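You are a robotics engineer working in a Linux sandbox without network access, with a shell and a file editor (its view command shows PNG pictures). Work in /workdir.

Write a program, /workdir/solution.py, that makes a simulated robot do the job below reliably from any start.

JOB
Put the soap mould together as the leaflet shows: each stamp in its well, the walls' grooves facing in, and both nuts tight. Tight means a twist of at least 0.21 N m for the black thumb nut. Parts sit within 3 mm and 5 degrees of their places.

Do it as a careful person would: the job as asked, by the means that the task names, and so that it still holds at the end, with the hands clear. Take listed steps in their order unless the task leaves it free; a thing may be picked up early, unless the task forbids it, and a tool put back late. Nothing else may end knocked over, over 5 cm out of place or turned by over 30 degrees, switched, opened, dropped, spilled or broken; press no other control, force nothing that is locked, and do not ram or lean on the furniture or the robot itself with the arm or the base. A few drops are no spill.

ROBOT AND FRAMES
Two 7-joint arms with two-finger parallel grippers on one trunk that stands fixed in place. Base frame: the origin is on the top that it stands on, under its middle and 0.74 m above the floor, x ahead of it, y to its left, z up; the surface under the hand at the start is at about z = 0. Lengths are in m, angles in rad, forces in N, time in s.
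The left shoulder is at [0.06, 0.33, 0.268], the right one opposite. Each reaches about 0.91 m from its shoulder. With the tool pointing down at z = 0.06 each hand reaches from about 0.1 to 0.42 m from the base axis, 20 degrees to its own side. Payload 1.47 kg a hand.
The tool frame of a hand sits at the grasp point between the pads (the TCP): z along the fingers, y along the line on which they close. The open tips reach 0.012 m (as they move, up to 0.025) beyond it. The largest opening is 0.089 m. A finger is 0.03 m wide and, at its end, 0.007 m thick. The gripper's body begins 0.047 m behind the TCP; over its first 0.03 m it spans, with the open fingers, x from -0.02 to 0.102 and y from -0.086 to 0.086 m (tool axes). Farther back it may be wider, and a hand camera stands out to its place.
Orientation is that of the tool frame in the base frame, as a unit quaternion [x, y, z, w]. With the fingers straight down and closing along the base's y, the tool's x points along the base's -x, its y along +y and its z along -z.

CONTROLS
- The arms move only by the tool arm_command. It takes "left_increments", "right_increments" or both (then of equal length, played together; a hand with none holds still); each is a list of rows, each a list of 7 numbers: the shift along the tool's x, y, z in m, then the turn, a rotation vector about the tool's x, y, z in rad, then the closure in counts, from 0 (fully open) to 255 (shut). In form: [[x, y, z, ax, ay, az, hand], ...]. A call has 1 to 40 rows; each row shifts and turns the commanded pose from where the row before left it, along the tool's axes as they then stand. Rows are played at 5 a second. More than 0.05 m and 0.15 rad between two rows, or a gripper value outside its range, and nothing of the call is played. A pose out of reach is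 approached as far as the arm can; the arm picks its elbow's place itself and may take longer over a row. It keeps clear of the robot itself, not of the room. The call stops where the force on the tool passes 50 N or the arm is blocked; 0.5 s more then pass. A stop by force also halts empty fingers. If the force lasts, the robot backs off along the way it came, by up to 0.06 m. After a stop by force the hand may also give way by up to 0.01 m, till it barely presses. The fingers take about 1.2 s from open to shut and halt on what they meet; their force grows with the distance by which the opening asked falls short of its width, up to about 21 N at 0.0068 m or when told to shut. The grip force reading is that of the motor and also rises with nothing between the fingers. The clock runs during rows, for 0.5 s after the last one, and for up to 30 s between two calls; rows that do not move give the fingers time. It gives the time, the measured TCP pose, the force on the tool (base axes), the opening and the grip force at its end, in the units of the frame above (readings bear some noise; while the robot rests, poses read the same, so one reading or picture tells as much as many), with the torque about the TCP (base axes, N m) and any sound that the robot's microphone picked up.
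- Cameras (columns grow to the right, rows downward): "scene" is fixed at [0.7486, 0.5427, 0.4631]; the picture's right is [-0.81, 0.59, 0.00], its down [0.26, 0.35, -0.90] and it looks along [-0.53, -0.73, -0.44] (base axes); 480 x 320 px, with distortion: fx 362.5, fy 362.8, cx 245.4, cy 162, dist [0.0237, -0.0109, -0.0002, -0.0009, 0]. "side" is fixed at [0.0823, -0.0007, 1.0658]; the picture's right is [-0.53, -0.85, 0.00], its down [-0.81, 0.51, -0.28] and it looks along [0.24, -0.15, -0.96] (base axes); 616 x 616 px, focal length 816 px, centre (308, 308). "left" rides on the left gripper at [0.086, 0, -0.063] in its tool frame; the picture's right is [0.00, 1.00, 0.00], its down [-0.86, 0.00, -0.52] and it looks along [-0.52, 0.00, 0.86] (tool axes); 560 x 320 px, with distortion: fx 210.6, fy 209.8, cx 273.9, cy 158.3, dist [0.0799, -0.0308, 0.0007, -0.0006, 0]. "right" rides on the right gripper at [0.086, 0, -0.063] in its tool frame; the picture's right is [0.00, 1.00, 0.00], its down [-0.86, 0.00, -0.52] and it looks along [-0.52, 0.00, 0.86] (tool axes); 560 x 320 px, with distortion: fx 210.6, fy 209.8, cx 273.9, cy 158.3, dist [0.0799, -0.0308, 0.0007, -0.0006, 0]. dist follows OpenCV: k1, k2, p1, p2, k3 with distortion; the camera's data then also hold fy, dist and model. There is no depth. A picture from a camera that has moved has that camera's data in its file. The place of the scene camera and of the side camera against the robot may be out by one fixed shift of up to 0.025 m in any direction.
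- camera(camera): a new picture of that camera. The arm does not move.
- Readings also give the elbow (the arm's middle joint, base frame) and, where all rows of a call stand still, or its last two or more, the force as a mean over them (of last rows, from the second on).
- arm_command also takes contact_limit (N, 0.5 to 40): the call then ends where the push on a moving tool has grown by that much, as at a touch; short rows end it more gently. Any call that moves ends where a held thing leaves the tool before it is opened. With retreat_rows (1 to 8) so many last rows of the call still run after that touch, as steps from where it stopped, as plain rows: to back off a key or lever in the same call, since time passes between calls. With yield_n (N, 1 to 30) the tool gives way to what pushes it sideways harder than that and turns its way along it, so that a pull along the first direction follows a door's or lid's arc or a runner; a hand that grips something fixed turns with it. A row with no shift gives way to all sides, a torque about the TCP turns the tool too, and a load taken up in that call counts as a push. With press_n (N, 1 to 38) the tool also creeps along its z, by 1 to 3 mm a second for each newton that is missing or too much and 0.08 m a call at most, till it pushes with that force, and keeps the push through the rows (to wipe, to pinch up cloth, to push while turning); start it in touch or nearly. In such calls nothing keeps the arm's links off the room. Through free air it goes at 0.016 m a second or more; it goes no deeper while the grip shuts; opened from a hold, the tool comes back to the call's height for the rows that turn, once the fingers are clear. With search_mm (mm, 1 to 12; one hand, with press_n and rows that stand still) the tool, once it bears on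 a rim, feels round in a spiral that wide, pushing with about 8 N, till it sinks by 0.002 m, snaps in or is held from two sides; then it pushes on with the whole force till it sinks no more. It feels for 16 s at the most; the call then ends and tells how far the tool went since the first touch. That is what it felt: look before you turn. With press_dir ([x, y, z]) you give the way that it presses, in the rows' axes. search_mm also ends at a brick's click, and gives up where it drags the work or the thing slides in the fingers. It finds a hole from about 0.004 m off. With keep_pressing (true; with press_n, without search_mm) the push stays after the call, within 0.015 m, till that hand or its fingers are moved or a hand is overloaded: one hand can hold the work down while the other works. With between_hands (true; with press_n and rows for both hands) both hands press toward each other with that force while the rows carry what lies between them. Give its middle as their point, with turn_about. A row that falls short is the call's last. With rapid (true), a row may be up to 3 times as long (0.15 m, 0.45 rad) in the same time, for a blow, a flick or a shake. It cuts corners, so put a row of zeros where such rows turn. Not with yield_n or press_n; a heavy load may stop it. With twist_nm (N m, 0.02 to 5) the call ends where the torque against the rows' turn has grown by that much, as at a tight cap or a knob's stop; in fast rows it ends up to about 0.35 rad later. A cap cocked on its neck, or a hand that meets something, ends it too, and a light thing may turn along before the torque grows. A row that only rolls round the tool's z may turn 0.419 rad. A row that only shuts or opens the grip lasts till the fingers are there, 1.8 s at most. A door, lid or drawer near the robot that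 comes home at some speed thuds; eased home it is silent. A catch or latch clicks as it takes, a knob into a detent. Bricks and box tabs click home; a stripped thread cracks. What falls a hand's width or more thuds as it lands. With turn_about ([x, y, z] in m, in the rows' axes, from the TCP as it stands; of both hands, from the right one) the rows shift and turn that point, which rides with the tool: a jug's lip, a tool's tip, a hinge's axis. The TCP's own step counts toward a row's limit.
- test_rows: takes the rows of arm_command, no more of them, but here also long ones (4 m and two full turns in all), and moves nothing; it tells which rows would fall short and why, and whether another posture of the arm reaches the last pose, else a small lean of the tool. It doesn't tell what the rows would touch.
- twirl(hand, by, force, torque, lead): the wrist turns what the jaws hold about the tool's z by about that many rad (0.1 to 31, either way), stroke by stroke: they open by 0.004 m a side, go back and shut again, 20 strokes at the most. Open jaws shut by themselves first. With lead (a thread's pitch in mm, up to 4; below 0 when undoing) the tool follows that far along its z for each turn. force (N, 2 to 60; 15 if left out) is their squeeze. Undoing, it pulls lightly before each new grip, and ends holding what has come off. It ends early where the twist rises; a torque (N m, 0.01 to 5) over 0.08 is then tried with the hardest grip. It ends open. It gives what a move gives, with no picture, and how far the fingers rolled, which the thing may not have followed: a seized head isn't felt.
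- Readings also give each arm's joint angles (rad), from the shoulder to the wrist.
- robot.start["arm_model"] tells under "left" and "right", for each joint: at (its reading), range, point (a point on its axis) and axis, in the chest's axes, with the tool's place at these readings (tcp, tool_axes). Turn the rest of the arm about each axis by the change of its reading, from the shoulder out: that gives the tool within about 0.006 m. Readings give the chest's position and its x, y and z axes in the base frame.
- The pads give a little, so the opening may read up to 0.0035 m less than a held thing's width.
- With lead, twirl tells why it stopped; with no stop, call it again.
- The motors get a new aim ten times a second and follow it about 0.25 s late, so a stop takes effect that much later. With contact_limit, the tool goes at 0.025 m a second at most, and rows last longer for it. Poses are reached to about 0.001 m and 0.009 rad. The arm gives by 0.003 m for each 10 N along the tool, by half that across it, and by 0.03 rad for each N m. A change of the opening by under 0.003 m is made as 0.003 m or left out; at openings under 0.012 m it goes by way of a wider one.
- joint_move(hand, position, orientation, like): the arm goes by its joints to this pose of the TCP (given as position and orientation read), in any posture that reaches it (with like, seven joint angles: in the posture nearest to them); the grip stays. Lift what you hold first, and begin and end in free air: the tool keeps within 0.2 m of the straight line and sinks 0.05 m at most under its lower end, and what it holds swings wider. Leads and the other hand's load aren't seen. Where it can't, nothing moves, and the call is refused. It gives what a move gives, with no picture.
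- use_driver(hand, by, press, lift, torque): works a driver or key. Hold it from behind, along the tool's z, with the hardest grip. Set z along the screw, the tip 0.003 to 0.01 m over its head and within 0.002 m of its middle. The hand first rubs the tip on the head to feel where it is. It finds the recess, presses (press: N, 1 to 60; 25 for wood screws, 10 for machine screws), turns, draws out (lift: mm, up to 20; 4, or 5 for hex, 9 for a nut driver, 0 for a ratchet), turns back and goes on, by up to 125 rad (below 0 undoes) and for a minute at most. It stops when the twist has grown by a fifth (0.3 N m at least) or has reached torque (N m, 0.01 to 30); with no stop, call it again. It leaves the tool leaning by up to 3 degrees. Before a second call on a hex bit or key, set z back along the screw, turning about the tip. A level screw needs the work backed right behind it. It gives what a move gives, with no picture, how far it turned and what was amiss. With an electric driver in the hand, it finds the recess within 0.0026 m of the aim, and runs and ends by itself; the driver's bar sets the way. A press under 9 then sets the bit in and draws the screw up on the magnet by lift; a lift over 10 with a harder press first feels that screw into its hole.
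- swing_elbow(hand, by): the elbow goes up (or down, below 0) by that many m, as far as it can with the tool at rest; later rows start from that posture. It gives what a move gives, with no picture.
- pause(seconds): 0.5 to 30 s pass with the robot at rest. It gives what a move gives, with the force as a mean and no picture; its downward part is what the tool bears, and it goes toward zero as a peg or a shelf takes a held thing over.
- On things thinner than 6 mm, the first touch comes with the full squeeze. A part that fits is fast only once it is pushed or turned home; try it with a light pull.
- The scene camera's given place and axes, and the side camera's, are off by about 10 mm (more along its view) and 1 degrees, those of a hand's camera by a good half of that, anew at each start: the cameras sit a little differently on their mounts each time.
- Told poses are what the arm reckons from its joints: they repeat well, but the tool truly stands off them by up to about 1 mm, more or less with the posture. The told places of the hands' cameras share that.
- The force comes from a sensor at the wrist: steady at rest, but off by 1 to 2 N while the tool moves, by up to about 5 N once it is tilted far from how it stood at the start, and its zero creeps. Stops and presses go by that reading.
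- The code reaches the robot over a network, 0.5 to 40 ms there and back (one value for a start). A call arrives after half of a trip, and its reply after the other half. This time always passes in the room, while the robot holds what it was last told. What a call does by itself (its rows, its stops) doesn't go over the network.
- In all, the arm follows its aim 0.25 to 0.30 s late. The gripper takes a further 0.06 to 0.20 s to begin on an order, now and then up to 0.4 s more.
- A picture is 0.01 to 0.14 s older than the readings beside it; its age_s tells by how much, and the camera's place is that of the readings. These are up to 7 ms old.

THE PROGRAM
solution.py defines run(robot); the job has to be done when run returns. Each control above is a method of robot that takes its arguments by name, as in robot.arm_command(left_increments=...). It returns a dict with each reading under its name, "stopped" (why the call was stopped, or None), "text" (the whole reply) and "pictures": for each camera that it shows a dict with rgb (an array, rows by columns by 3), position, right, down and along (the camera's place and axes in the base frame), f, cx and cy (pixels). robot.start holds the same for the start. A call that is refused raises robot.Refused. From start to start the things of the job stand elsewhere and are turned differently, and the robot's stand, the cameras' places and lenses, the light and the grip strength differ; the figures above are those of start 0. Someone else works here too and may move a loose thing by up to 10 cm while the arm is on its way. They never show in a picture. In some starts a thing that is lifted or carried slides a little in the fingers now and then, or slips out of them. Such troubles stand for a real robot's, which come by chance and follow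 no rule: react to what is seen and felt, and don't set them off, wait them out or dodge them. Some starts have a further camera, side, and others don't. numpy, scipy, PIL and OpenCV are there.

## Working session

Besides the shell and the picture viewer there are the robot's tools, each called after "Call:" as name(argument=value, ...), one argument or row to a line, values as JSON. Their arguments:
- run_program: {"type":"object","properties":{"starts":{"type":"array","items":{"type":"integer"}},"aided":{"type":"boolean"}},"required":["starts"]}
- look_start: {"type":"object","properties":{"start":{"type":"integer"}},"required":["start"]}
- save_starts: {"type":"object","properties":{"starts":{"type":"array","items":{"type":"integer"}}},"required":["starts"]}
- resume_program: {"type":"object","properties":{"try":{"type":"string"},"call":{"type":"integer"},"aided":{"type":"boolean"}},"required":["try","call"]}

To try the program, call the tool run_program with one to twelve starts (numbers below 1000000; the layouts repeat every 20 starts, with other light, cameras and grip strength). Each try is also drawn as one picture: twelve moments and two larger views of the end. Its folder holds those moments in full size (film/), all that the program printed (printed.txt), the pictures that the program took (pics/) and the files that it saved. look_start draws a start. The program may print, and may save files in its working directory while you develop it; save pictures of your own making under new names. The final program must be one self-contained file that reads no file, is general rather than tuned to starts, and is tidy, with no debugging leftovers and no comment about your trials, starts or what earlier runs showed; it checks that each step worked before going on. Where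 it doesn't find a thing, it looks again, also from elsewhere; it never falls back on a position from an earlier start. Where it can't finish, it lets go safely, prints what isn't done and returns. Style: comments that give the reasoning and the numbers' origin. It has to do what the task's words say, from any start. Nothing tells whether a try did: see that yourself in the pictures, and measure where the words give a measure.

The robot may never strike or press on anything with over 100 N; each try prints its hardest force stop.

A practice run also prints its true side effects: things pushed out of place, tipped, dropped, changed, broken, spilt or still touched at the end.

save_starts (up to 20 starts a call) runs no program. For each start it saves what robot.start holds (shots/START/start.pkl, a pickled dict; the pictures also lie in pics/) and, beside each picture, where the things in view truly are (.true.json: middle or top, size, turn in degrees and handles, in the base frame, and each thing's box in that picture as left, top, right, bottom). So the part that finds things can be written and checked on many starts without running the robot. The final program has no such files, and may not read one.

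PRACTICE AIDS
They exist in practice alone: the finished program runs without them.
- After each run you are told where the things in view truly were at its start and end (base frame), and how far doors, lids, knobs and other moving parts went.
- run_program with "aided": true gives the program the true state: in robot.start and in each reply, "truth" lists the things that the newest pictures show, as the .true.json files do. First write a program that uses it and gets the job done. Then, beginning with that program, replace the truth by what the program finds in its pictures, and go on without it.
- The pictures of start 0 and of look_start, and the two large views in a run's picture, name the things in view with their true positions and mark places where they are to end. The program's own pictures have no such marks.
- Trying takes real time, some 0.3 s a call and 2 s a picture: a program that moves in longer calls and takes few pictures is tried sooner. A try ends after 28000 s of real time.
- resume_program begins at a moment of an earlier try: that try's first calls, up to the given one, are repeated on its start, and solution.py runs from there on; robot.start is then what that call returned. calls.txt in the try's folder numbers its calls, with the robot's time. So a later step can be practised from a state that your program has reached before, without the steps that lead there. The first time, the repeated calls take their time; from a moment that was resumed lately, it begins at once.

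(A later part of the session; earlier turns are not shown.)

Call:
run_program(
  starts=[203,206,207,208,211,212,213,214,215,216,218,219],
)

```text
start 203: the program ran to its end; ended at 1429 s after 783 calls; force stops 0; side effects: none; picture: runs/028_start203/film.png
truly, at the start (base frame, m): soap mould base middle [0.314, 0.044, 0.047], turned -95.0 degrees; long wall middle [0.18, 0.345, 0.028], turned 90.0 degrees; short wall middle [0.437, 0.488, 0.02], turned -55.0 degrees; cross divider middle [0.388, 0.412, 0.028], turned -90.0 degrees; long wall middle [0.232, 0.345, 0.028], turned 90.0 degrees; short wall middle [0.336, 0.281, 0.028], turned 90.0 degrees; cross divider middle [0.388, 0.278, 0.028], turned -90.0 degrees; long divider middle [0.284, 0.345, 0.028], turned -90.0 degrees; lavender stamp middle [0.32, -0.245, 0.015], turned -132.0 degrees; lavender stamp middle [0.173, -0.368, 0.007], turned -129.0 degrees; pine stamp middle [0.346, -0.151, 0.015], turned -150.0 degrees; pine stamp middle [0.154, -0.237, 0.015], turned 99.0 degrees; honey stamp middle [0.419, -0.152, 0.015], turned 57.0 degrees; honey stamp middle [0.416, -0.239, 0.015], turned 169.0 degrees; clamp bar middle [0.3, -0.299, 0.022], turned 0.0 degrees; black thumb nut middle [0.286, -0.374, 0.009], turned 26.0 degrees
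truly, at the end (base frame, m): soap mould base middle [0.314, 0.044, 0.047], turned -95.0 degrees; long wall middle [0.371, 0.04, 0.053], turned 85.0 degrees; short wall middle [0.306, -0.052, 0.053], turned -5.0 degrees; cross divider middle [0.316, 0.075, 0.053], turned 175.0 degrees; long wall middle [0.257, 0.049, 0.053], turned -95.0 degrees; short wall middle [0.321, 0.14, 0.053], turned 175.0 degrees; cross divider middle [0.312, 0.014, 0.053], turned -5.0 degrees; long divider middle [0.314, 0.044, 0.053], turned 86.0 degrees; lavender stamp middle [0.291, 0.109, 0.035], turned -61.0 degrees; lavender stamp middle [0.345, 0.104, 0.035], turned -43.0 degrees; pine stamp middle [0.286, 0.047, 0.035], turned 176.0 degrees; pine stamp middle [0.34, 0.043, 0.035], turned 95.0 degrees; honey stamp middle [0.336, -0.019, 0.035], turned -165.0 degrees; honey stamp middle [0.281, -0.015, 0.035], turned 179.0 degrees; clamp bar middle [0.314, 0.045, 0.079], turned 86.0 degrees; black thumb nut middle [0.324, 0.176, 0.094], turned 32.0 degrees
The mould is together and both nuts are tight.

start 206: the program ran to its end; ended at 1436 s after 783 calls; force stops 0; side effects: none; picture: runs/028_start206/film.png
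truly, at the start (base frame, m): soap mould base middle [0.37, -0.01, 0.047], turned -92.0 degrees; long wall middle [0.216, 0.173, 0.028], turned 117.0 degrees; short wall middle [0.386, 0.359, 0.028], turned 90.0 degrees; cross divider middle [0.438, 0.362, 0.028], turned -90.0 degrees; long wall middle [0.36, 0.348, 0.028], turned -88.0 degrees; short wall middle [0.386, 0.231, 0.028], turned 90.0 degrees; cross divider middle [0.438, 0.228, 0.028], turned -90.0 degrees; long divider middle [0.334, 0.295, 0.028], turned -90.0 degrees; lavender stamp middle [0.228, -0.297, 0.015], turned 15.0 degrees; lavender stamp middle [0.289, -0.204, 0.015], turned 82.0 degrees; pine stamp middle [0.379, -0.216, 0.015], turned -90.0 degrees; pine stamp middle [0.379, -0.286, 0.015], turned -90.0 degrees; honey stamp middle [0.516, -0.254, 0.011], turned 77.0 degrees; honey stamp middle [0.451, -0.286, 0.015], turned -90.0 degrees; clamp bar middle [0.35, -0.349, 0.022], turned 0.0 degrees; black thumb nut middle [0.283, -0.441, 0.009], turned -59.0 degrees
truly, at the end (base frame, m): soap mould base middle [0.37, -0.01, 0.047], turned -92.0 degrees; long wall middle [0.427, -0.012, 0.053], turned 88.0 degrees; short wall middle [0.367, -0.106, 0.053], turned -2.0 degrees; cross divider middle [0.372, 0.021, 0.053], turned 178.0 degrees; long wall middle [0.313, -0.008, 0.053], turned -92.0 degrees; short wall middle [0.374, 0.087, 0.053], turned 178.0 degrees; cross divider middle [0.37, -0.041, 0.053], turned -2.0 degrees; long divider middle [0.37, -0.01, 0.053], turned -92.0 degrees; lavender stamp middle [0.399, 0.051, 0.035], turned 29.0 degrees; lavender stamp middle [0.346, 0.053, 0.035], turned 155.0 degrees; pine stamp middle [0.343, -0.008, 0.035], turned -107.0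 degrees; pine stamp middle [0.397, -0.01, 0.035], turned -47.0 degrees; honey stamp middle [0.395, -0.072, 0.035], turned 47.0 degrees; honey stamp middle [0.341, -0.07, 0.035], turned -59.0 degrees; clamp bar middle [0.37, -0.009, 0.079], turned 88.0 degrees; black thumb nut middle [0.375, 0.122, 0.094], turned 48.0 degrees
The mould is together and both nuts are tight.

start 207: the program ran to its end; ended at 1839 s after 834 calls; force stops 0; side effects: none; picture: runs/028_start207/film.png
truly, at the start (base frame, m): soap mould base middle [0.323, -0.114, 0.047], turned 12.0 degrees; long wall middle [0.23, 0.195, 0.028], turned 90.0 degrees; short wall middle [0.386, 0.259, 0.028], turned 90.0 degrees; cross divider middle [0.438, 0.262, 0.028], turned -90.0 degrees; long wall middle [0.282, 0.195, 0.028], turned 90.0 degrees; short wall middle [0.333, 0.028, 0.005], turned -159.0 degrees; cross divider middle [0.438, 0.128, 0.028], turned -90.0 degrees; long divider middle [0.334, 0.195, 0.028], turned -90.0 degrees; lavender stamp middle [0.306, -0.393, 0.015], turned -91.0 degrees; lavender stamp middle [0.359, -0.261, 0.007], turned -164.0 degrees; pine stamp middle [0.379, -0.316, 0.015], turned -90.0 degrees; pine stamp middle [0.379, -0.386, 0.015], turned -90.0 degrees; honey stamp middle [0.454, -0.299, 0.015], turned 106.0 degrees; honey stamp middle [0.451, -0.386, 0.015], turned -90.0 degrees; clamp bar middle [0.35, -0.449, 0.022], turned 0.0 degrees; black thumb nut middle [0.254, -0.264, 0.015], turned 173.0 degrees
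truly, at the end (base frame, m): soap mould base middle [0.323, -0.113, 0.047], turned 12.0 degrees; long wall middle [0.312, -0.057, 0.053], turned -168.0 degrees; short wall middle [0.417, -0.094, 0.053], turned 102.0 degrees; cross divider middle [0.354, -0.107, 0.053], turned -78.0 degrees; long wall middle [0.335, -0.169, 0.053], turned 12.0 degrees; short wall middle [0.229, -0.133, 0.053], turned 102.0 degrees; cross divider middle [0.293, -0.12, 0.053], turned -78.0 degrees; long divider middle [0.323, -0.114, 0.053], turned 12.0 degrees; lavender stamp middle [0.377, -0.074, 0.035], turned -93.0 degrees; lavender stamp middle [0.389, -0.126, 0.035], turned 73.0 degrees; pine stamp middle [0.329, -0.14, 0.035], turned -33.0 degrees; pine stamp middle [0.318, -0.087, 0.035], turned -33.0 degrees; honey stamp middle [0.257, -0.099, 0.035], turned 103.0 degrees; honey stamp middle [0.268, -0.153, 0.035], turned -63.0 degrees; clamp bar middle [0.323, -0.113, 0.079], turned 12.0 degrees; black thumb nut middle [0.452, -0.086, 0.094], turned -147.0 degrees
The mould is together and both nuts are tight.

start 208: the program ran to its end; ended at 1459 s after 790 calls; force stops 0; side effects: none; picture: runs/028_start208/film.png
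truly, at the start (base frame, m): soap mould base middle [0.316, 0.043, 0.047], turned -92.0 degrees; long wall middle [0.189, 0.345, 0.028], turned 89.0 degrees; short wall middle [0.427, 0.416, 0.028], turned 94.0 degrees; cross divider middle [0.398, 0.408, 0.028], turned -91.0 degrees; long wall middle [0.371, 0.364, 0.028], turned -93.0 degrees; short wall middle [0.344, 0.278, 0.028], turned 89.0 degrees; cross divider middle [0.396, 0.274, 0.028], turned -91.0 degrees; long divider middle [0.293, 0.343, 0.028], turned -91.0 degrees; lavender stamp middle [0.257, -0.166, 0.015], turned -90.0 degrees; lavender stamp middle [0.184, -0.24, 0.015], turned -67.0 degrees; pine stamp middle [0.332, -0.152, 0.015], turned 8.0 degrees; pine stamp middle [0.329, -0.236, 0.015], turned -90.0 degrees; honey stamp middle [0.401, -0.166, 0.015], turned -90.0 degrees; honey stamp middle [0.389, -0.228, 0.015], turned -30.0 degrees; clamp bar middle [0.3, -0.299, 0.022], turned 0.0 degrees; black thumb nut middle [0.279, -0.368, 0.009], turned -135.0 degrees
truly, at the end (base frame, m): soap mould base middle [0.316, 0.043, 0.047], turned -92.0 degrees; long wall middle [0.373, 0.041, 0.053], turned 88.0 degrees; short wall middle [0.313, -0.053, 0.053], turned -2.0 degrees; cross divider middle [0.315, 0.011, 0.053], turned 178.0 degrees; long wall middle [0.259, 0.044, 0.053], turned -92.0 degrees; short wall middle [0.319, 0.139, 0.053], turned 178.0 degrees; cross divider middle [0.318, 0.074, 0.053], turned -2.0 degrees; long divider middle [0.316, 0.042, 0.053], turned 88.0 degrees; lavender stamp middle [0.292, 0.105, 0.035], turned 13.0 degrees; lavender stamp middle [0.346, 0.104, 0.035], turned -40.0 degrees; pine stamp middle [0.344, 0.041, 0.035], turned -24.0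 degrees; pine stamp middle [0.29, 0.044, 0.035], turned -47.0 degrees; honey stamp middle [0.288, -0.018, 0.035], turned -77.0 degrees; honey stamp middle [0.342, -0.02, 0.035], turned 71.0 degrees; clamp bar middle [0.317, 0.042, 0.079], turned 88.0 degrees; black thumb nut middle [0.32, 0.175, 0.093], turned -3.0 degrees
Trying again: the honey stamp is no longer where it was.
The mould is together and both nuts are tight.

start 211: the program ran to its end; ended at 1609 s after 811 calls; force stops 0; side effects: none; picture: runs/028_start211/film.png
truly, at the start (base frame, m): soap mould base middle [0.274, -0.112, 0.047], turned 179.0 degrees; long wall middle [0.18, 0.245, 0.028], turned 90.0 degrees; short wall middle [0.336, 0.309, 0.028], turned 90.0 degrees; cross divider middle [0.388, 0.312, 0.028], turned -90.0 degrees; long wall middle [0.232, 0.245, 0.028], turned 90.0 degrees; short wall middle [0.336, 0.181, 0.028], turned 90.0 degrees; cross divider middle [0.388, 0.178, 0.028], turned -90.0 degrees; long divider middle [0.284, 0.245, 0.028], turned -90.0 degrees; lavender stamp middle [0.256, -0.337, 0.015], turned 69.0 degrees; lavender stamp middle [0.227, -0.486, 0.007], turned -152.0 degrees; pine stamp middle [0.329, -0.266, 0.015], turned -90.0 degrees; pine stamp middle [0.347, -0.338, 0.015], turned -23.0 degrees; honey stamp middle [0.401, -0.266, 0.015], turned -90.0 degrees; honey stamp middle [0.401, -0.336, 0.015], turned -90.0 degrees; clamp bar middle [0.3, -0.399, 0.022], turned 0.0 degrees; black thumb nut middle [0.163, -0.24, 0.017], turned -107.0 degrees
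truly, at the end (base frame, m): soap mould base middle [0.274, -0.112, 0.047], turned 179.0 degrees; long wall middle [0.275, -0.055, 0.053], turned 179.0 degrees; short wall middle [0.177, -0.11, 0.053], turned -91.0 degrees; cross divider middle [0.305, -0.113, 0.053], turned 89.0 degrees; long wall middle [0.272, -0.169, 0.053], turned -1.0 degrees; short wall middle [0.37, -0.114, 0.053], turned 89.0 degrees; cross divider middle [0.243, -0.111, 0.053], turned -91.0 degrees; long divider middle [0.274, -0.112, 0.053], turned -1.0 degrees; lavender stamp middle [0.211, -0.084, 0.035], turned 8.0 degrees; lavender stamp middle [0.211, -0.138, 0.035], turned -63.0 degrees; pine stamp middle [0.273, -0.139, 0.035], turned -61.0 degrees; pine stamp middle [0.274, -0.084, 0.035], turned 36.0 degrees; honey stamp middle [0.336, -0.14, 0.035], turned 179.0 degrees; honey stamp middle [0.337, -0.085, 0.035], turned -46.0 degrees; clamp bar middle [0.274, -0.111, 0.079], turned -1.0 degrees; black thumb nut middle [0.406, -0.114, 0.094], turned 142.0 degrees
The mould is together and both nuts are tight.

start 212: the program ran to its end; ended at 1504 s after 813 calls; force stops 0; side effects: none; picture: runs/028_start212/film.png
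truly, at the start (base frame, m): soap mould base middle [0.305, -0.06, 0.047], turned -90.0 degrees; long wall middle [0.18, 0.245, 0.028], turned 90.0 degrees; short wall middle [0.439, 0.335, 0.02], turned 87.0 degrees; cross divider middle [0.388, 0.312, 0.028], turned -90.0 degrees; long wall middle [0.232, 0.245, 0.028], turned 90.0 degrees; short wall middle [0.336, 0.181, 0.028], turned 90.0 degrees; cross divider middle [0.388, 0.178, 0.028], turned -90.0 degrees; long divider middle [0.284, 0.245, 0.028], turned -90.0 degrees; lavender stamp middle [0.251, -0.48, 0.007], turned 146.0 degrees; lavender stamp middle [0.269, -0.312, 0.015], turned 150.0 degrees; pine stamp middle [0.329, -0.266, 0.015], turned -90.0 degrees; pine stamp middle [0.347, -0.345, 0.015], turned 171.0 degrees; honey stamp middle [0.401, -0.266, 0.015], turned -90.0 degrees; honey stamp middle [0.419, -0.349, 0.015], turned -162.0 degrees; clamp bar middle [0.3, -0.399, 0.022], turned 0.0 degrees; black thumb nut middle [0.166, -0.256, 0.017], turned -26.0 degrees
truly, at the end (base frame, m): soap mould base middle [0.305, -0.06, 0.047], turned -90.0 degrees; long wall middle [0.248, -0.06, 0.053], turned -90.0 degrees; short wall middle [0.305, -0.156, 0.053], turned 0.0 degrees; cross divider middle [0.306, -0.029, 0.053], turned -180.0 degrees; long wall middle [0.362, -0.06, 0.053], turned 90.0 degrees; short wall middle [0.305, 0.036, 0.053], turned -180.0 degrees; cross divider middle [0.305, -0.092, 0.053], turned 0.0 degrees; long divider middle [0.305, -0.06, 0.053], turned -90.0 degrees; lavender stamp middle [0.332, 0.002, 0.035], turned -124.0 degrees; lavender stamp middle [0.278, 0.001, 0.035], turned 105.0 degrees; pine stamp middle [0.332, -0.06, 0.035], turned -30.0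 degrees; pine stamp middle [0.277, -0.059, 0.035], turned -84.0 degrees; honey stamp middle [0.278, -0.121, 0.035], turned -60.0 degrees; honey stamp middle [0.332, -0.121, 0.035], turned -147.0 degrees; clamp bar middle [0.305, -0.059, 0.079], turned 90.0 degrees; black thumb nut middle [0.305, -0.192, 0.094], turned 23.0 degrees
Trying again: the fingers did not get down beside the thumb nut.
The mould is together and both nuts are tight.

start 213: the program ran to its end; ended at 1830 s after 1035 calls; force stops 0; side effects: none; picture: runs/028_start213/film.png
truly, at the start (base frame, m): soap mould base middle [0.37, -0.056, 0.047], turned -91.0 degrees; long wall middle [0.236, 0.226, 0.028], turned -98.0 degrees; short wall middle [0.386, 0.309, 0.028], turned 90.0 degrees; cross divider middle [0.438, 0.312, 0.028], turned -90.0 degrees; long wall middle [0.282, 0.245, 0.028], turned 90.0 degrees; short wall middle [0.386, 0.181, 0.028], turned 90.0 degrees; cross divider middle [0.438, 0.178, 0.028], turned -90.0 degrees; long divider middle [0.334, 0.245, 0.028], turned -90.0 degrees; lavender stamp middle [0.307, -0.266, 0.015], turned -90.0 degrees; lavender stamp middle [0.235, -0.214, 0.007], turned -57.0 degrees; pine stamp middle [0.379, -0.266, 0.015], turned -90.0 degrees; pine stamp middle [0.388, -0.324, 0.015], turned -69.0 degrees; honey stamp middle [0.449, -0.253, 0.015], turned -91.0 degrees; honey stamp middle [0.451, -0.336, 0.015], turned -90.0 degrees; clamp bar middle [0.35, -0.399, 0.022], turned 0.0 degrees; black thumb nut middle [0.353, -0.485, 0.009], turned 67.0 degrees
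truly, at the end (base frame, m): soap mould base middle [0.37, -0.056, 0.047], turned -90.0 degrees; long wall middle [0.313, -0.056, 0.053], turned -90.0 degrees; short wall middle [0.371, 0.041, 0.053], turned 180.0 degrees; cross divider middle [0.37, -0.025, 0.053], turned 0.0 degrees; long wall middle [0.427, -0.056, 0.053], turned 90.0 degrees; short wall middle [0.37, -0.152, 0.053], turned 0.0 degrees; cross divider middle [0.369, -0.088, 0.053], turned 0.0 degrees; long divider middle [0.37, -0.056, 0.053], turned -91.0 degrees; lavender stamp middle [0.343, 0.007, 0.035], turned 29.0 degrees; lavender stamp middle [0.398, 0.006, 0.035], turned 76.0 degrees; pine stamp middle [0.343, -0.056, 0.035], turned -106.0 degrees; pine stamp middle [0.397, -0.056, 0.035], turned -25.0 degrees; honey stamp middle [0.343, -0.117, 0.035], turned -17.0 degrees; honey stamp middle [0.397, -0.119, 0.035], turned -136.0 degrees; clamp bar middle [0.371, -0.055, 0.079], turned 89.0 degrees; black thumb nut middle [0.371, 0.076, 0.094], turned 175.0 degrees
Trying again: the long wall slipped out of the fingers.
Trying again: the fingers did not get the long wall.
Trying again: the cross divider did not go into its seat.
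The mould is together and both nuts are tight.

start 214: the program ran to its end; ended at 283 s after 231 calls; force stops 0; side effects: none; picture: runs/028_start214/film.png
truly, at the start (base frame, m): soap mould base middle [0.337, -0.185, 0.047], turned 179.0 degrees; long wall middle [0.263, 0.074, 0.028], turned 179.0 degrees; short wall middle [0.467, 0.276, 0.028], turned 99.0 degrees; cross divider middle [0.438, 0.262, 0.028], turned -90.0 degrees; long wall middle [0.282, 0.195, 0.028], turned 90.0 degrees; short wall middle [0.386, 0.131, 0.028], turned 90.0 degrees; cross divider middle [0.438, 0.128, 0.028], turned -90.0 degrees; long divider middle [0.334, 0.195, 0.028], turned -90.0 degrees; lavender stamp middle [0.307, -0.316, 0.015], turned -90.0 degrees; lavender stamp middle [0.292, -0.382, 0.015], turned 89.0 degrees; pine stamp middle [0.379, -0.316, 0.015], turned -90.0 degrees; pine stamp middle [0.379, -0.386, 0.015], turned -90.0 degrees; honey stamp middle [0.512, -0.36, 0.012], turned 90.0 degrees; honey stamp middle [0.433, -0.4, 0.015], turned -152.0 degrees; clamp bar middle [0.263, -0.48, 0.013], turned -3.0 degrees; black thumb nut middle [0.235, -0.316, 0.017], turned -90.0 degrees
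truly, at the end (base frame, m): soap mould base middle [0.337, -0.185, 0.047], turned 179.0 degrees; long wall middle [0.263, 0.074, 0.028], turned 179.0 degrees; short wall middle [0.467, 0.276, 0.028], turned 99.0 degrees; cross divider middle [0.438, 0.262, 0.028], turned -90.0 degrees; long wall middle [0.282, 0.195, 0.028], turned 90.0 degrees; short wall middle [0.386, 0.131, 0.028], turned 90.0 degrees; cross divider middle [0.438, 0.128, 0.028], turned -90.0 degrees; long divider middle [0.334, 0.195, 0.028], turned -90.0 degrees; lavender stamp middle [0.307, -0.316, 0.015], turned -90.0 degrees; lavender stamp middle [0.292, -0.382, 0.015], turned 89.0 degrees; pine stamp middle [0.379, -0.316, 0.015], turned -90.0 degrees; pine stamp middle [0.379, -0.386, 0.015], turned -90.0 degrees; honey stamp middle [0.512, -0.36, 0.012], turned 90.0 degrees; honey stamp middle [0.433, -0.4, 0.015], turned -152.0 degrees; clamp bar middle [0.263, -0.48, 0.013], turned -3.0 degrees; black thumb nut middle [0.235, -0.316, 0.017], turned -90.0 degrees
Giving up: the base was not found. Not fitted: 2 x lavender stamp, 2 x pine stamp, 2 x honey stamp, 2 x long wall, 2 x short wall, 1 x long divider, 2 x cross divider, 1 x clamp bar, 2 x thumb nut.

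start 215: the program ran to its end; ended at 1465 s after 799 calls; force stops 0; side effects: none; picture: runs/028_start215/film.png
truly, at the start (base frame, m): soap mould base middle [0.328, -0.01, 0.047], turned -13.0 degrees; long wall middle [0.23, 0.295, 0.028], turned 90.0 degrees; short wall middle [0.386, 0.359, 0.028], turned 90.0 degrees; cross divider middle [0.438, 0.362, 0.028], turned -90.0 degrees; long wall middle [0.282, 0.295, 0.028], turned 90.0 degrees; short wall middle [0.468, 0.343, 0.028], turned 98.0 degrees; cross divider middle [0.438, 0.228, 0.028], turned -90.0 degrees; long divider middle [0.334, 0.295, 0.028], turned -90.0 degrees; lavender stamp middle [0.334, -0.438, 0.007], turned 137.0 degrees; lavender stamp middle [0.309, -0.221, 0.015], turned 60.0 degrees; pine stamp middle [0.379, -0.193, 0.015], turned 107.0 degrees; pine stamp middle [0.379, -0.286, 0.015], turned -90.0 degrees; honey stamp middle [0.514, -0.29, 0.012], turned -178.0 degrees; honey stamp middle [0.451, -0.286, 0.015], turned -90.0 degrees; clamp bar middle [0.35, -0.349, 0.022], turned 0.0 degrees; black thumb nut middle [0.253, -0.437, 0.009], turned -44.0 degrees
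truly, at the end (base frame, m): soap mould base middle [0.328, -0.01, 0.047], turned -13.0 degrees; long wall middle [0.316, -0.066, 0.053], turned -13.0 degrees; short wall middle [0.235, 0.011, 0.053], turned -103.0 degrees; cross divider middle [0.298, -0.004, 0.053], turned 78.0 degrees; long wall middle [0.341, 0.046, 0.053], turned 167.0 degrees; short wall middle [0.422, -0.031, 0.053], turned 77.0 degrees; cross divider middle [0.359, -0.017, 0.053], turned -103.0 degrees; long divider middle [0.328, -0.01, 0.053], turned -13.0 degrees; lavender stamp middle [0.274, 0.03, 0.035], turned -86.0 degrees; lavender stamp middle [0.262, -0.022, 0.035], turned 63.0 degrees; pine stamp middle [0.322, -0.037, 0.035], turned 125.0 degrees; pine stamp middle [0.334, 0.016, 0.035], turned -57.0 degrees; honey stamp middle [0.382, -0.05, 0.035], turned 127.0 degrees; honey stamp middle [0.394, 0.003, 0.035], turned -73.0 degrees; clamp bar middle [0.328, -0.01, 0.079], turned -13.0 degrees; black thumb nut middle [0.199, 0.019, 0.094], turned 65.0 degrees
The mould is together and both nuts are tight.

start 216: the program ran to its end; ended at 1732 s after 876 calls; force stops 0; side effects: none; picture: runs/028_start216/film.png
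truly, at the start (base frame, m): soap mould base middle [0.281, -0.088, 0.047], turned -180.0 degrees; long wall middle [0.173, 0.143, 0.028], turned -82.0 degrees; short wall middle [0.461, 0.321, 0.005], turned 85.0 degrees; cross divider middle [0.398, 0.318, 0.028], turned -89.0 degrees; long wall middle [0.244, 0.247, 0.028], turned 91.0 degrees; short wall middle [0.349, 0.186, 0.028], turned 91.0 degrees; cross divider middle [0.401, 0.184, 0.028], turned -89.0 degrees; long divider middle [0.296, 0.249, 0.028], turned -89.0 degrees; lavender stamp middle [0.169, -0.28, 0.015], turned -176.0 degrees; lavender stamp middle [0.183, -0.226, 0.012], turned -84.0 degrees; pine stamp middle [0.329, -0.228, 0.013], turned 45.0 degrees; pine stamp middle [0.329, -0.336, 0.015], turned -90.0 degrees; honey stamp middle [0.415, -0.224, 0.012], turned -142.0 degrees; honey stamp middle [0.401, -0.336, 0.015], turned -90.0 degrees; clamp bar middle [0.3, -0.399, 0.022], turned 0.0 degrees; black thumb nut middle [0.245, -0.475, 0.009], turned -148.0 degrees
truly, at the end (base frame, m): soap mould base middle [0.281, -0.088, 0.047], turned -180.0 degrees; long wall middle [0.281, -0.145, 0.053], turned 0.0 degrees; short wall middle [0.185, -0.089, 0.053], turned -90.0 degrees; cross divider middle [0.25, -0.089, 0.053], turned 90.0 degrees; long wall middle [0.281, -0.032, 0.053], turned -180.0 degrees; short wall middle [0.377, -0.088, 0.053], turned 90.0 degrees; cross divider middle [0.312, -0.088, 0.053], turned -90.0 degrees; long divider middle [0.281, -0.088, 0.053], turned 1.0 degrees; lavender stamp middle [0.342, -0.061, 0.035], turned 154.0 degrees; lavender stamp middle [0.343, -0.115, 0.035], turned -37.0 degrees; pine stamp middle [0.281, -0.116, 0.035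], turned -176.0 degrees; pine stamp middle [0.281, -0.061, 0.035], turned -45.0 degrees; honey stamp middle [0.219, -0.061, 0.035], turned 89.0 degrees; honey stamp middle [0.22, -0.116, 0.035], turned -45.0 degrees; clamp bar middle [0.282, -0.088, 0.079], turned 0.0 degrees; black thumb nut middle [0.149, -0.089, 0.093], turned -13.0 degrees
The mould is together and both nuts are tight.

start 218: the program ran to its end; ended at 1506 s after 820 calls; force stops 0; side effects: none; picture: runs/028_start218/film.png
truly, at the start (base frame, m): soap mould base middle [0.305, -0.06, 0.047], turned -90.0 degrees; long wall middle [0.18, 0.245, 0.028], turned 90.0 degrees; short wall middle [0.44, 0.233, 0.02], turned 90.0 degrees; cross divider middle [0.388, 0.312, 0.028], turned -90.0 degrees; long wall middle [0.232, 0.245, 0.028], turned 90.0 degrees; short wall middle [0.365, 0.249, 0.028], turned -86.0 degrees; cross divider middle [0.388, 0.178, 0.028], turned -90.0 degrees; long divider middle [0.284, 0.245, 0.028], turned -90.0 degrees; lavender stamp middle [0.245, -0.468, 0.007], turned -6.0 degrees; lavender stamp middle [0.254, -0.319, 0.015], turned -82.0 degrees; pine stamp middle [0.329, -0.266, 0.015], turned -90.0 degrees; pine stamp middle [0.329, -0.336, 0.015], turned -90.0 degrees; honey stamp middle [0.423, -0.229, 0.013], turned -82.0 degrees; honey stamp middle [0.401, -0.336, 0.015], turned -90.0 degrees; clamp bar middle [0.3, -0.399, 0.022], turned 0.0 degrees; black thumb nut middle [0.203, -0.23, 0.013], turned 172.0 degrees
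truly, at the end (base frame, m): soap mould base middle [0.305, -0.06, 0.047], turned -90.0 degrees; long wall middle [0.248, -0.06, 0.053], turned -90.0 degrees; short wall middle [0.305, 0.036, 0.053], turned -180.0 degrees; cross divider middle [0.305, -0.029, 0.053], turned 0.0 degrees; long wall middle [0.362, -0.06, 0.053], turned 90.0 degrees; short wall middle [0.305, -0.156, 0.053], turned 0.0 degrees; cross divider middle [0.305, -0.091, 0.053], turned 0.0 degrees; long divider middle [0.305, -0.06, 0.053], turned -90.0 degrees; lavender stamp middle [0.332, 0.003, 0.035], turned 99.0 degrees; lavender stamp middle [0.279, 0.002, 0.035], turned -126.0 degrees; pine stamp middle [0.332, -0.06, 0.035], turned -15.0 degrees; pine stamp middle [0.278, -0.06, 0.035], turned -45.0 degrees; honey stamp middle [0.333, -0.122, 0.035], turned 178.0 degrees; honey stamp middle [0.278, -0.122, 0.035], turned -51.0 degrees; clamp bar middle [0.305, -0.06, 0.079], turned 90.0 degrees; black thumb nut middle [0.305, 0.072, 0.094], turned -26.0 degrees
The mould is together and both nuts are tight.

start 219: the program ran to its end; ended at 1573 s after 856 calls; force stops 0; side effects: none; picture: runs/028_start219/film.png
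truly, at the start (base frame, m): soap mould base middle [0.355, -0.11, 0.047], turned -90.0 degrees; long wall middle [0.23, 0.195, 0.028], turned 90.0 degrees; short wall middle [0.386, 0.259, 0.028], turned 90.0 degrees; cross divider middle [0.438, 0.262, 0.028], turned -90.0 degrees; long wall middle [0.282, 0.195, 0.028], turned 90.0 degrees; short wall middle [0.471, 0.168, 0.028], turned -106.0 degrees; cross divider middle [0.438, 0.128, 0.028], turned -90.0 degrees; long divider middle [0.334, 0.195, 0.028], turned -90.0 degrees; lavender stamp middle [0.23, -0.53, 0.007], turned 106.0 degrees; lavender stamp middle [0.232, -0.382, 0.015], turned -36.0 degrees; pine stamp middle [0.439, -0.328, 0.015], turned 44.0 degrees; pine stamp middle [0.379, -0.386, 0.015], turned -90.0 degrees; honey stamp middle [0.505, -0.394, 0.014], turned 84.0 degrees; honey stamp middle [0.451, -0.386, 0.015], turned -90.0 degrees; clamp bar middle [0.35, -0.449, 0.022], turned 0.0 degrees; black thumb nut middle [0.205, -0.287, 0.016], turned 141.0 degrees
truly, at the end (base frame, m): soap mould base middle [0.355, -0.11, 0.047], turned -90.0 degrees; long wall middle [0.412, -0.11, 0.053], turned 90.0 degrees; short wall middle [0.355, -0.014, 0.053], turned -180.0 degrees; cross divider middle [0.356, -0.141, 0.053], turned 0.0 degrees; long wall middle [0.297, -0.11, 0.053], turned -90.0 degrees; short wall middle [0.355, -0.206, 0.053], turned 0.0 degrees; cross divider middle [0.354, -0.079, 0.053], turned 0.0 degrees; long divider middle [0.355, -0.11, 0.053], turned -90.0 degrees; lavender stamp middle [0.382, -0.048, 0.035], turned -164.0 degrees; lavender stamp middle [0.328, -0.048, 0.035], turned -66.0 degrees; pine stamp middle [0.328, -0.11, 0.035], turned 134.0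 degrees; pine stamp middle [0.382, -0.11, 0.035], turned -45.0 degrees; honey stamp middle [0.382, -0.172, 0.035], turned 40.0 degrees; honey stamp middle [0.327, -0.172, 0.035], turned -37.0 degrees; clamp bar middle [0.355, -0.11, 0.079], turned 90.0 degrees; black thumb nut middle [0.355, -0.242, 0.094], turned 168.0 degrees
The mould is together and both nuts are tight.
```

View /workdir/runs/028_start214/film.png

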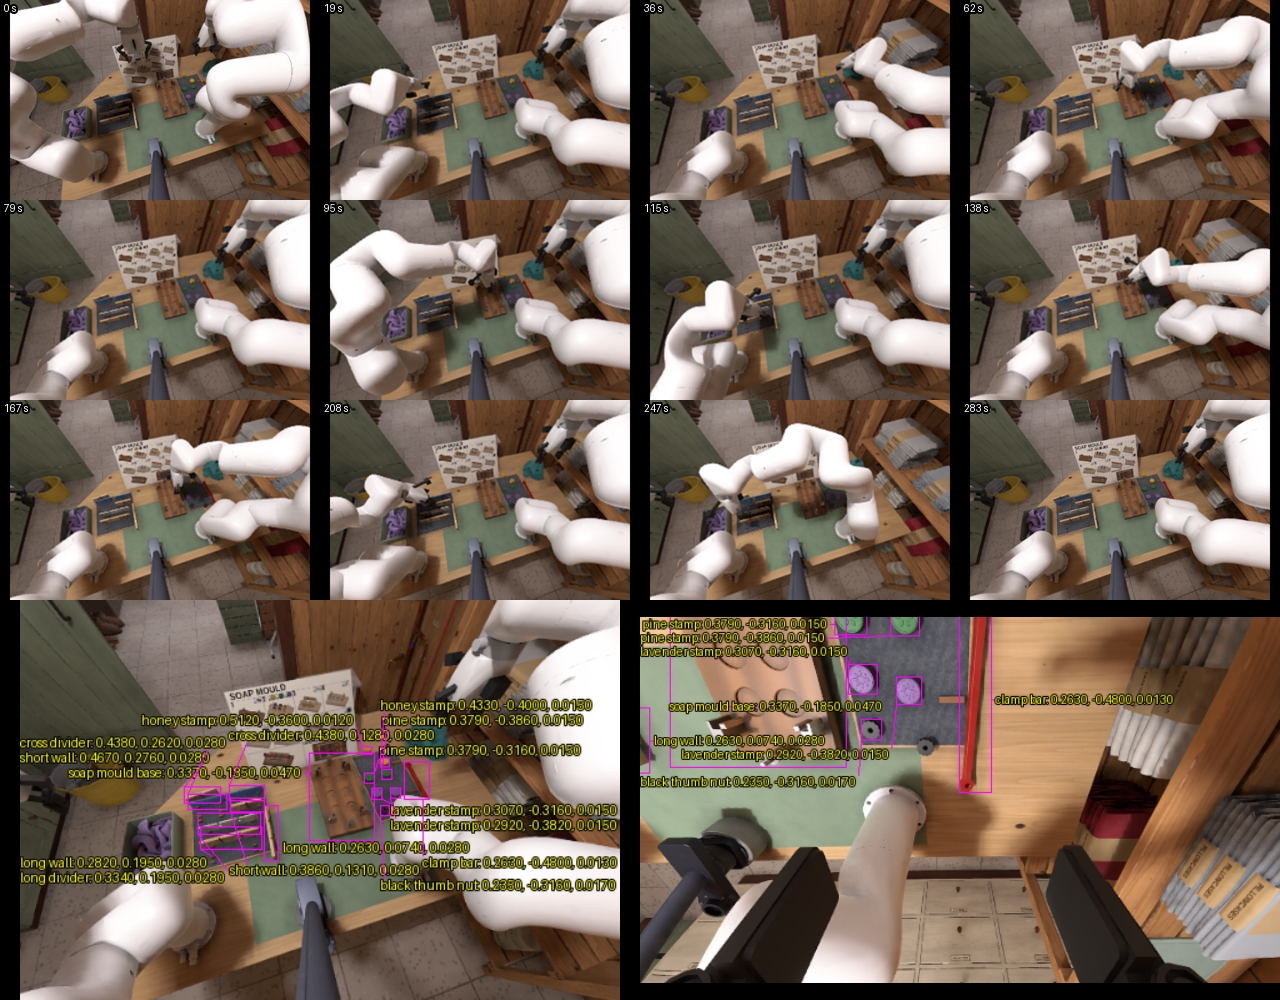

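```bash
cd /workdir && ls runs/028_start214 runs/028_start214/pics | head -120; cat lr.py; cat dev.py | head -120
```

```text
runs/028_start214:
calls.txt
film
film.png
pics
printed.txt
solution.py

runs/028_start214/pics:
000_left.json
000_left.png
000_right.json
000_right.png
000_scene.json
000_scene.png
000_side.json
000_side.png
006_left.json
006_left.png
010_left.json
010_left.png
013_left.json
013_left.png
017_left.json
017_left.png
020_left.json
020_left.png
024_left.json
024_left.png
028_left.json
028_left.png
033_right.json
033_right.png
036_right.json
036_right.png
040_right.json
040_right.png
043_right.json
043_right.png
047_right.json
047_right.png
050_right.json
050_right.png
054_right.json
054_right.png
058_right.json
058_right.png
061_right.json
061_right.png
065_right.json
065_right.png
068_right.json
068_right.png
072_right.json
072_right.png
079_left.json
079_left.png
082_left.json
082_left.png
086_left.json
086_left.png
089_left.json
089_left.png
093_left.json
093_left.png
098_left.json
098_left.png
101_left.json
101_left.png
105_left.json
105_left.png
108_left.json
108_left.png
112_left.json
112_left.png
115_left.json
115_left.png
119_left.json
119_left.png
123_right.json
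123_right.png
127_right.json
127_right.png
130_right.json
130_right.png
134_right.json
134_right.png
137_right.json
137_right.png
140_right.json
140_right.png
144_right.json
144_right.png
147_right.json
147_right.png
151_right.json
151_right.png
154_right.json
154_right.png
157_right.json
157_right.png
161_right.json
161_right.png
167_left.json
167_left.png
170_left.json
170_left.png
173_left.json
173_left.png
177_left.json
177_left.png
180_left.json
180_left.png
185_left.json
185_left.png
188_left.json
188_left.png
192_left.json
192_left.png
196_left.json
# light loader: run -> Job with mounts/bases/fixtures, lazily made views, truth by call
from sv import *
import main,pickle,sys,time
dev.quiet=True
class Run:
    def __init__(s,run,upto=10**9,fixtures=False):
        s.d=glob.glob(f'/workdir/runs/{run}*')[0]; s.log=dev.read(s.d,upto); s.lines=open(s.d+'/dev.txt').read().splitlines()
        class R:
            start=s.log[0][2]
        s.J=J=Job(R()); s.H={h.name:h for h in J.hands}; s.cams={}; st={}
        for l in s.lines:
            m=re.match(r'\d+ base (\w+) '+pat+r' .* mount '+pat,l)
            if m:
                b=P(m.groups()[1:7]); s.H[m.group(1)].mount=P(m.groups()[7:]); J.bases[s.H[m.group(1)]]=b
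            m=re.match(r'(\d+) leaflet '+pat,l)
            if m: J.leaflet=moved(LEAFLET.boxes,P(m.groups()[1:])); s.first=int(m.group(1))
        for i,(name,kw,r) in enumerate(s.log):
            for k in s.H:
                if k+'_opening' in r: st[k]=r[k+'_opening'],shift(*r[k+'_position'])
            if name=='camera': s.cams[i]=(kw['camera'],*st[kw['camera']])
        F=[P(m.groups()) for l in s.lines for m in [re.search(r'fixture .*'+pat,l)] if m][:3]
        if F: J.boards=moved(RACK.boxes,F[0])+moved(TRAY.boxes,F[1]); J.bin=moved(BIN.boxes,F[2])
    def view(s,i):
        n,o,p=s.cams[i]; h=s.H[n]; h.opening=o; h.pose=p; v=View(s.log[i][2]['pictures'][n],h); v.raw=s.log[i][2]['pictures'][n]['rgb']; v.call=i; return v
    def views(s,n,k): return [s.view(i) for i in sorted(i for i in s.cams if i<=n)[-k:]]
    def truth(s,n,name):
        for i in range(n,-1,-1):
            t=[t for t in s.log[i][2].get('truth',[]) if name in t['name']]
            if t: return i,[(np.round(np.array(x['centre'])*1000).tolist(),x['yaw'],x.get('tilt')) for x in t]
    def state(s,n):
        """seated and loose things as the program had them (roughly) at call n"""
        K={k.name:k for k in KINDS}; J=s.J; J.seated=[]; J.loose=[]; b=J.bases[J.hands[0]]; T={}
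        for i in range(n+1):
            tr=s.log[i][2].get('truth',[])
            for name in {t['name'] for t in tr}:
                now=[t for t in tr if t['name']==name]
                old=[t for t in T.get(name,[]) if all(np.linalg.norm(np.subtract(t['centre'],u['centre']))>0.02 for u in now)]
                T[name]=(now+old)[:1 if name in('long divider','clamp bar') else 2]
        s.T=T
        for name,ts in T.items():
            k=NUT if 'nut' in name else K.get(name)
            for t in ts if k else ():
                q=[q for q in k.seats if np.linalg.norm((b@q)[:3,3]-t['centre'])<0.003]
                if q: J.seated.append(Thing(k,q[0]))
                elif not t.get('tilt'): J.loose.append(Thing(k,shift(*t['centre'])@turn(EZ,t['yaw']*DEG)))
        return J
def crop(v,point,size,items=(),px=300,gamma=0.7):
    u=v.project(np.array(point)[None])[0]; r=int(210*size/2/np.linalg.norm(v.pose[:3,3]-point))+2; sc=max(2,min(6,int(np.ceil(px/2/r))))
    im=draw(v,items,sc=sc,gamma=gamma); im=cv2.copyMakeBorder(im,sc*r,sc*r,sc*r,sc*r,cv2.BORDER_CONSTANT); x,y=((u.clip(0,[559,319])+r)*sc).astype(int)
    im=cv2.resize(im[y-sc*r:y+sc*r,x-sc*r:x+sc*r],(px,px),interpolation=cv2.INTER_AREA); cv2.putText(im,str(v.call),(3,12),0,0.4,(255,255,255),1); return im
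import pickle, time, os, glob, numpy as np
LIMIT=2000; SECONDS=9000
class End(BaseException): pass
class Recorder:
    """Wraps the robot; logs every call. With a replay list, the first calls are answered from an earlier log."""
    def __init__(s,robot,replay=None,write=True):
        s.r=robot; s.replay=replay or []; s.Refused=robot.Refused; s.n=0; s.t0=time.time()
        s.start=s.replay[0][2] if s.replay else robot.start
        s.f=open('log.pkl' if write else os.devnull,'wb'); pickle.dump(('start',{},s.start),s.f)
    def __getattr__(s,name):
        def call(**kw):
            s.n+=1
            if s.n>LIMIT or time.time()-s.t0>SECONDS: dev('GUARD'); raise SystemExit('guard')
            if s.n<len(s.replay):
                nm,k,r=s.replay[s.n]
                if nm!=name or set(k)!=set(kw): dev('REPLAY MISMATCH',nm,list(k),name,list(kw)); raise End()
                pickle.dump((nm,k,r),s.f)
                if 'refused' in r: raise s.Refused(r['refused'])
                return r
            try: r=getattr(s.r,name)(**kw)
            except s.Refused as e:
                pickle.dump((name,kw,{'refused':str(e)}),s.f); s.f.flush(); raise
            pickle.dump((name,kw,r),s.f); s.f.flush()
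            if r.get('sound'): dev('SOUND',r['sound'])
            return r
        return call
class Dropper:
    """Test harness: lets a carried part fall now and then, the way a slip would."""
    def __init__(s,rec,most):
        s.rec=rec; s.start=rec.start; s.Refused=rec.Refused; s.left=most; s.last=rec.start; s.shut={}; s.fresh={}
        s.rng=np.random.default_rng(int(abs(np.sum(rec.start['pictures']['left']['rgb'][::7,::7].astype(int)))))
    def __getattr__(s,name):
        def call(**kw):
            if name=='joint_move' and s.fresh.pop(kw['hand'],None) and s.left:
                h=kw['hand']; w=s.last[h+'_opening']
                p=0.16 if w>0.033 else 0.35 if w>0.02 else 0.4 if w>0.012 else 0.25 if w>0.006 else 0.33
                if w>0.002 and s.rng.random()<p:
                    s.left-=1; u=min(1,s.rng.uniform(-0.2,1.3)); dev('INJECT',w,u)
                    if u==1: s.rec.joint_move(**kw)
                    elif u>0:
                        a,b=np.array(s.last[h+'_position']),np.array(kw['position']); near=u<0.5
                        try: s.rec.joint_move(hand=h,position=[*((1-u)*a+u*b)[:2],max(a[2],b[2])],like=s.last[h+'_joint angles'] if near else kw['like'],orientation=s.last[h+'_orientation'] if near else kw['orientation'])
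                        except s.Refused: pass
                    c=int(np.interp(w+0.012,[0.0,0.0101,0.0187,0.0367,0.0538],[255,225,200,150,100]))
                    s.rec.arm_command(**{h+'_increments':[[0]*6+[c]]})
                    r=dict(s.rec.arm_command(**{h+'_increments':[[0]*6+[255]]})); r['stopped']='the held thing left the tool'; s.last=r
                    return r
            r=getattr(s.rec,name)(**kw)
            if name=='arm_command':
                (key,rows),=[(k,v) for k,v in kw.items() if k.endswith('increments')]; h=key.split('_')[0]; shut=rows[-1][6]==255
                if shut!=s.shut.get(h): s.fresh[h]=shut
                s.shut[h]=shut
            if 'left_opening' in r: s.last=r
            return r
        return call
class NoRobot:
    class Refused(Exception): pass
    def __getattr__(s,name): raise End()
def read(path,most=10**9):
    if not os.path.isdir(path): path=glob.glob(f'/workdir/runs/{path}*')[0]
    out=[]
    with open(path+'/log.pkl','rb') as f:
        while len(out)<=most:
            try: out.append(pickle.load(f))
            except Exception: break
    return out
_rec=None; _f=None; quiet=False
def recorder(robot):
    global _rec,_f
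    if isinstance(robot,Recorder): _rec=robot; return robot
    replay=None
    if robot.start['t']>1:
        run,n=open('/workdir/replay.txt').read().split(); replay=read(run,int(n))
    _rec=Recorder(robot,replay); _f=open('dev.txt','w')
    return Dropper(_rec,int(open('/workdir/inject.txt').read())) if os.path.exists('/workdir/inject.txt') else _rec
def offline(run,most=10**9): return recorder(Recorder(NoRobot(),read(run,most),write=False))
def fmt(a):
    if isinstance(a,np.ndarray) and a.shape==(4,4):
        R=a[:3,:3]; yaw=np.degrees(np.arctan2(R[1,0],R[0,0])); pitch=-np.degrees(np.arcsin(np.clip(R[2,0],-1,1))); roll=np.degrees(np.arctan2(R[2,1],R[2,2]))
        return '<%.1f %.1f %.1f|r%.1f p%.1f y%.1f>'%(*a[:3,3]*1000,roll,pitch,yaw)
    if isinstance(a,np.ndarray):
        if len(a)==3 and 0<abs(a).max()<0.045: return '['+' '.join('%.1f'%(x*1000) for x in a)+']m'
        return '['+' '.join('%.2f'%x for x in a)+']'
    if isinstance(a,(float,np.floating)): return '%.4f'%a if abs(a)<0.1 else '%.2f'%a
    return str(a)
def dev(*a):
    line=' '.join(fmt(x) for x in a)
    if _f: _f.write(f'{_rec.n} {line}\n'); _f.flush()
    elif not quiet: print(_rec.n if _rec else '',line)
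```

```bash
cd /workdir && cat runs/028_start214/pics/058_right.json; echo; cat sv.py | head -60; ls runs/028_start214/pics/*.png | xargs -n1 basename | tr '\n' ' '; grep -n "def get_bearings" -A48 src/60_job.py
```

```text
{"position": [0.2838, -0.0893, 0.2295], "right": [0.8683, 0.4959, -0.0011], "down": [0.4238, -0.7408, 0.5211], "along": [0.2576, -0.4531, -0.8535], "f": 210.6, "cx": 273.9, "cy": 158.3, "fy": 209.8, "dist": [0.0799, -0.0308, 0.0007, -0.0006, 0], "model": "radial", "age_s": 0.043}
# survey sets of run 020: python sv.py -> caches the first survey + calibration views
from rl import *
import pickle,os
STARTS=[102,103,104,105,106,107,108,110,111,114,116,118]
def P(g):
    x=np.array(g,float); M=shift(*x[:3]*MM); M[:3,:3]=Rotation.from_euler('xyz',x[3:],degrees=True).as_matrix(); return M
pat=r'<(\S+) (\S+) (\S+)\|r(\S+) p(\S+) y(\S+)>'
def survey(run,upto=None,first=0):
    d=glob.glob(f'runs/{run}*')[0]; H={n:FH(n) for n in ('left','right')}; B={}; L=None
    for l in open(d+'/dev.txt'):
        m=re.match(r'\d+ base (\w+) '+pat+r' .* mount '+pat,l)
        if m: B[m.group(1)]=P(m.groups()[1:7]); H[m.group(1)].mount=P(m.groups()[7:])
        m=re.match(r'(\d+) leaflet '+pat,l)
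        if m: L=P(m.groups()[1:]); n=int(m.group(1)); break
    log=dev.read(d,upto or n); V=[]
    for i,(name,kw,r) in enumerate(log):
        for k in H:
            if k+'_opening' in r: H[k].opening=r[k+'_opening']; H[k].pose=shift(*r[k+'_position'])
        if name=='camera' and i>=first:
            v=View(r['pictures'][kw['camera']],H[kw['camera']]); v.raw=r['pictures'][kw['camera']]['rgb']; v.call=i; V.append(v)
    return V,B,L
def mosaic(V,z,area=TABLE,pitch=1.5*MM):
    p=Plan(V,shift(z=z),area,pitch); x,y=np.meshgrid(*p.steps,indexing='ij'); grid=np.float32(apply(p.frame,np.stack([x,y,0*x],-1)))
    ims=[]
    for v in V:
        im,seen=v.from_above(grid); im[~seen]=np.nan; ims.append(im)
    return p,np.nan_to_num(np.nanmedian(np.array(ims),0))
if __name__=='__main__':
    import warnings; warnings.simplefilter('ignore')
    out=[]
    for s in STARTS:
        V,B,L=survey(f'020_start{s}'); p,im=mosaic(V,0.008,pitch=2*MM); out.append(np.ascontiguousarray(255*(im[::-1,::-1]/255)**0.7)); cv2.putText(out[-1],str(s),(4,14),0,0.5,(255,0,0),1)
    save(out,2)
000_left.png 000_right.png 000_scene.png 000_side.png 006_left.png 010_left.png 013_left.png 017_left.png 020_left.png 024_left.png 028_left.png 033_right.png 036_right.png 040_right.png 043_right.png 047_right.png 050_right.png 054_right.png 058_right.png 061_right.png 065_right.png 068_right.png 072_right.png 079_left.png 082_left.png 086_left.png 089_left.png 093_left.png 098_left.png 101_left.png 105_left.png 108_left.png 112_left.png 115_left.png 119_left.png 123_right.png 127_right.png 130_right.png 134_right.png 137_right.png 140_right.png 144_right.png 147_right.png 151_right.png 154_right.png 157_right.png 161_right.png 167_left.png 170_left.png 173_left.png 177_left.png 180_left.png 185_left.png 188_left.png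 192_left.png 196_left.png 199_left.png 202_left.png 205_left.png 210_right.png 213_right.png 217_right.png 221_right.png 224_right.png 227_right.png 230_right.png 234_right.png 237_right.png 240_right.png 243_right.png 246_right.png 251_left.png 254_left.png 257_left.png 260_left.png 264_left.png 114:    def get_bearings(self):
115-        """Finds the base, calibrates both cameras on it, and finds the leaflet and the parts."""
116-        for hand in sorted(self.hands, key=lambda hand: -abs(hand.pose[1, 3])):
117-            self.park(hand)
118-        for vary in range(3):
119-            self.overview = self.survey(self.hands, vary)
120-            base = find_base(self.overview)
121-            dev("rough base", base.pose, base.support)  # dev
122-            if base and base.support > PLAUSIBLE:
123-                self.bases = {}
124-                self.overview += [view for hand in self.hands[::-1] for view in self.calibrate(hand, base.pose)]
125-                if len(self.bases) == 2:
126-                    break
127-        else:
128-            raise Impasse("the base was not found")
129-        leaflet = find_leaflet(self.overview)
130-        if leaflet is not None:
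131-            self.leaflet = moved(LEAFLET.boxes, leaflet)
132-        dev("leaflet", leaflet)  # dev
133-        self.read_overview()
134-
135-    def read_overview(self, thorough=False):
136-        self.boards = find_fixture(self.overview, RACK, FELT) + find_fixture(self.overview, TRAY, FELT)
137-        self.bin = find_fixture(self.overview, BIN, BIN_TOP) or self.bin
138-        self.take_stock(Search(self.overview, thorough=thorough), KINDS, PLAUSIBLE if thorough else DOUBTFUL)
139-
140-    def calibrate(self, hand, base):
141-        """Views from all round tell the camera's offset from the base's place; two of them are off
142-        to the side, which shows how the camera is turned."""
143-        stations = ((-120, 0, 0), (-50, 20, 0.04), (10, 0, 0), (60, 20, -0.04), (100, 0, 0))
144-        views = [view for yaw, lean, aside in stations for view in
145-                 self.view(hand, np.r_[base[:2, 3], BASE_TOP], hand.side * yaw * DEG, lean * DEG, 0.23, aside)]
146-        hand.mount = np.eye(4)
147-        found = calibrate(hand, views, base) if len(views) > 2 else None
148-        dev("calibration", found and found.support)  # dev
149-        if found and found.support > SURE:
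150-            # Both ends of the base are alike; its x shall point to the robot's right.
151-            self.bases[hand] = levelled(found.pose, BASE_TOP) @ turn(EZ, np.pi * (base[1, 0] > 0))
152-            dev("base", hand.name, self.bases[hand], found.support, "mount", hand.mount)  # dev
153-        return views
154-
155-    def sight_base(self, views):
156-        """The base's pose in pictures. If it is not where it was, it is looked for and None is given."""
157-        hand, known = views[0].hand, self.bases[views[0].hand]
158-        screens = self.fitted(hand) + [box for view in views for box in moved(hand.held(), view.tool)]
159-        # The base's bevel gives a second edge close by, so short searches from several starts are safest.
160-        spread = [2 * MM, 2 * MM, 0.1 * MM, 0.02 * DEG, 0.02 * DEG, 0.5 * DEG]
161-        fits = [fit(views, BASE, known @ shift(x * MM, y * MM), spread, (2.5, 2, 1.5), screens)
162-                for x in (0, -2.5, 2.5) for y in (0, -2.5, 2.5)]
```

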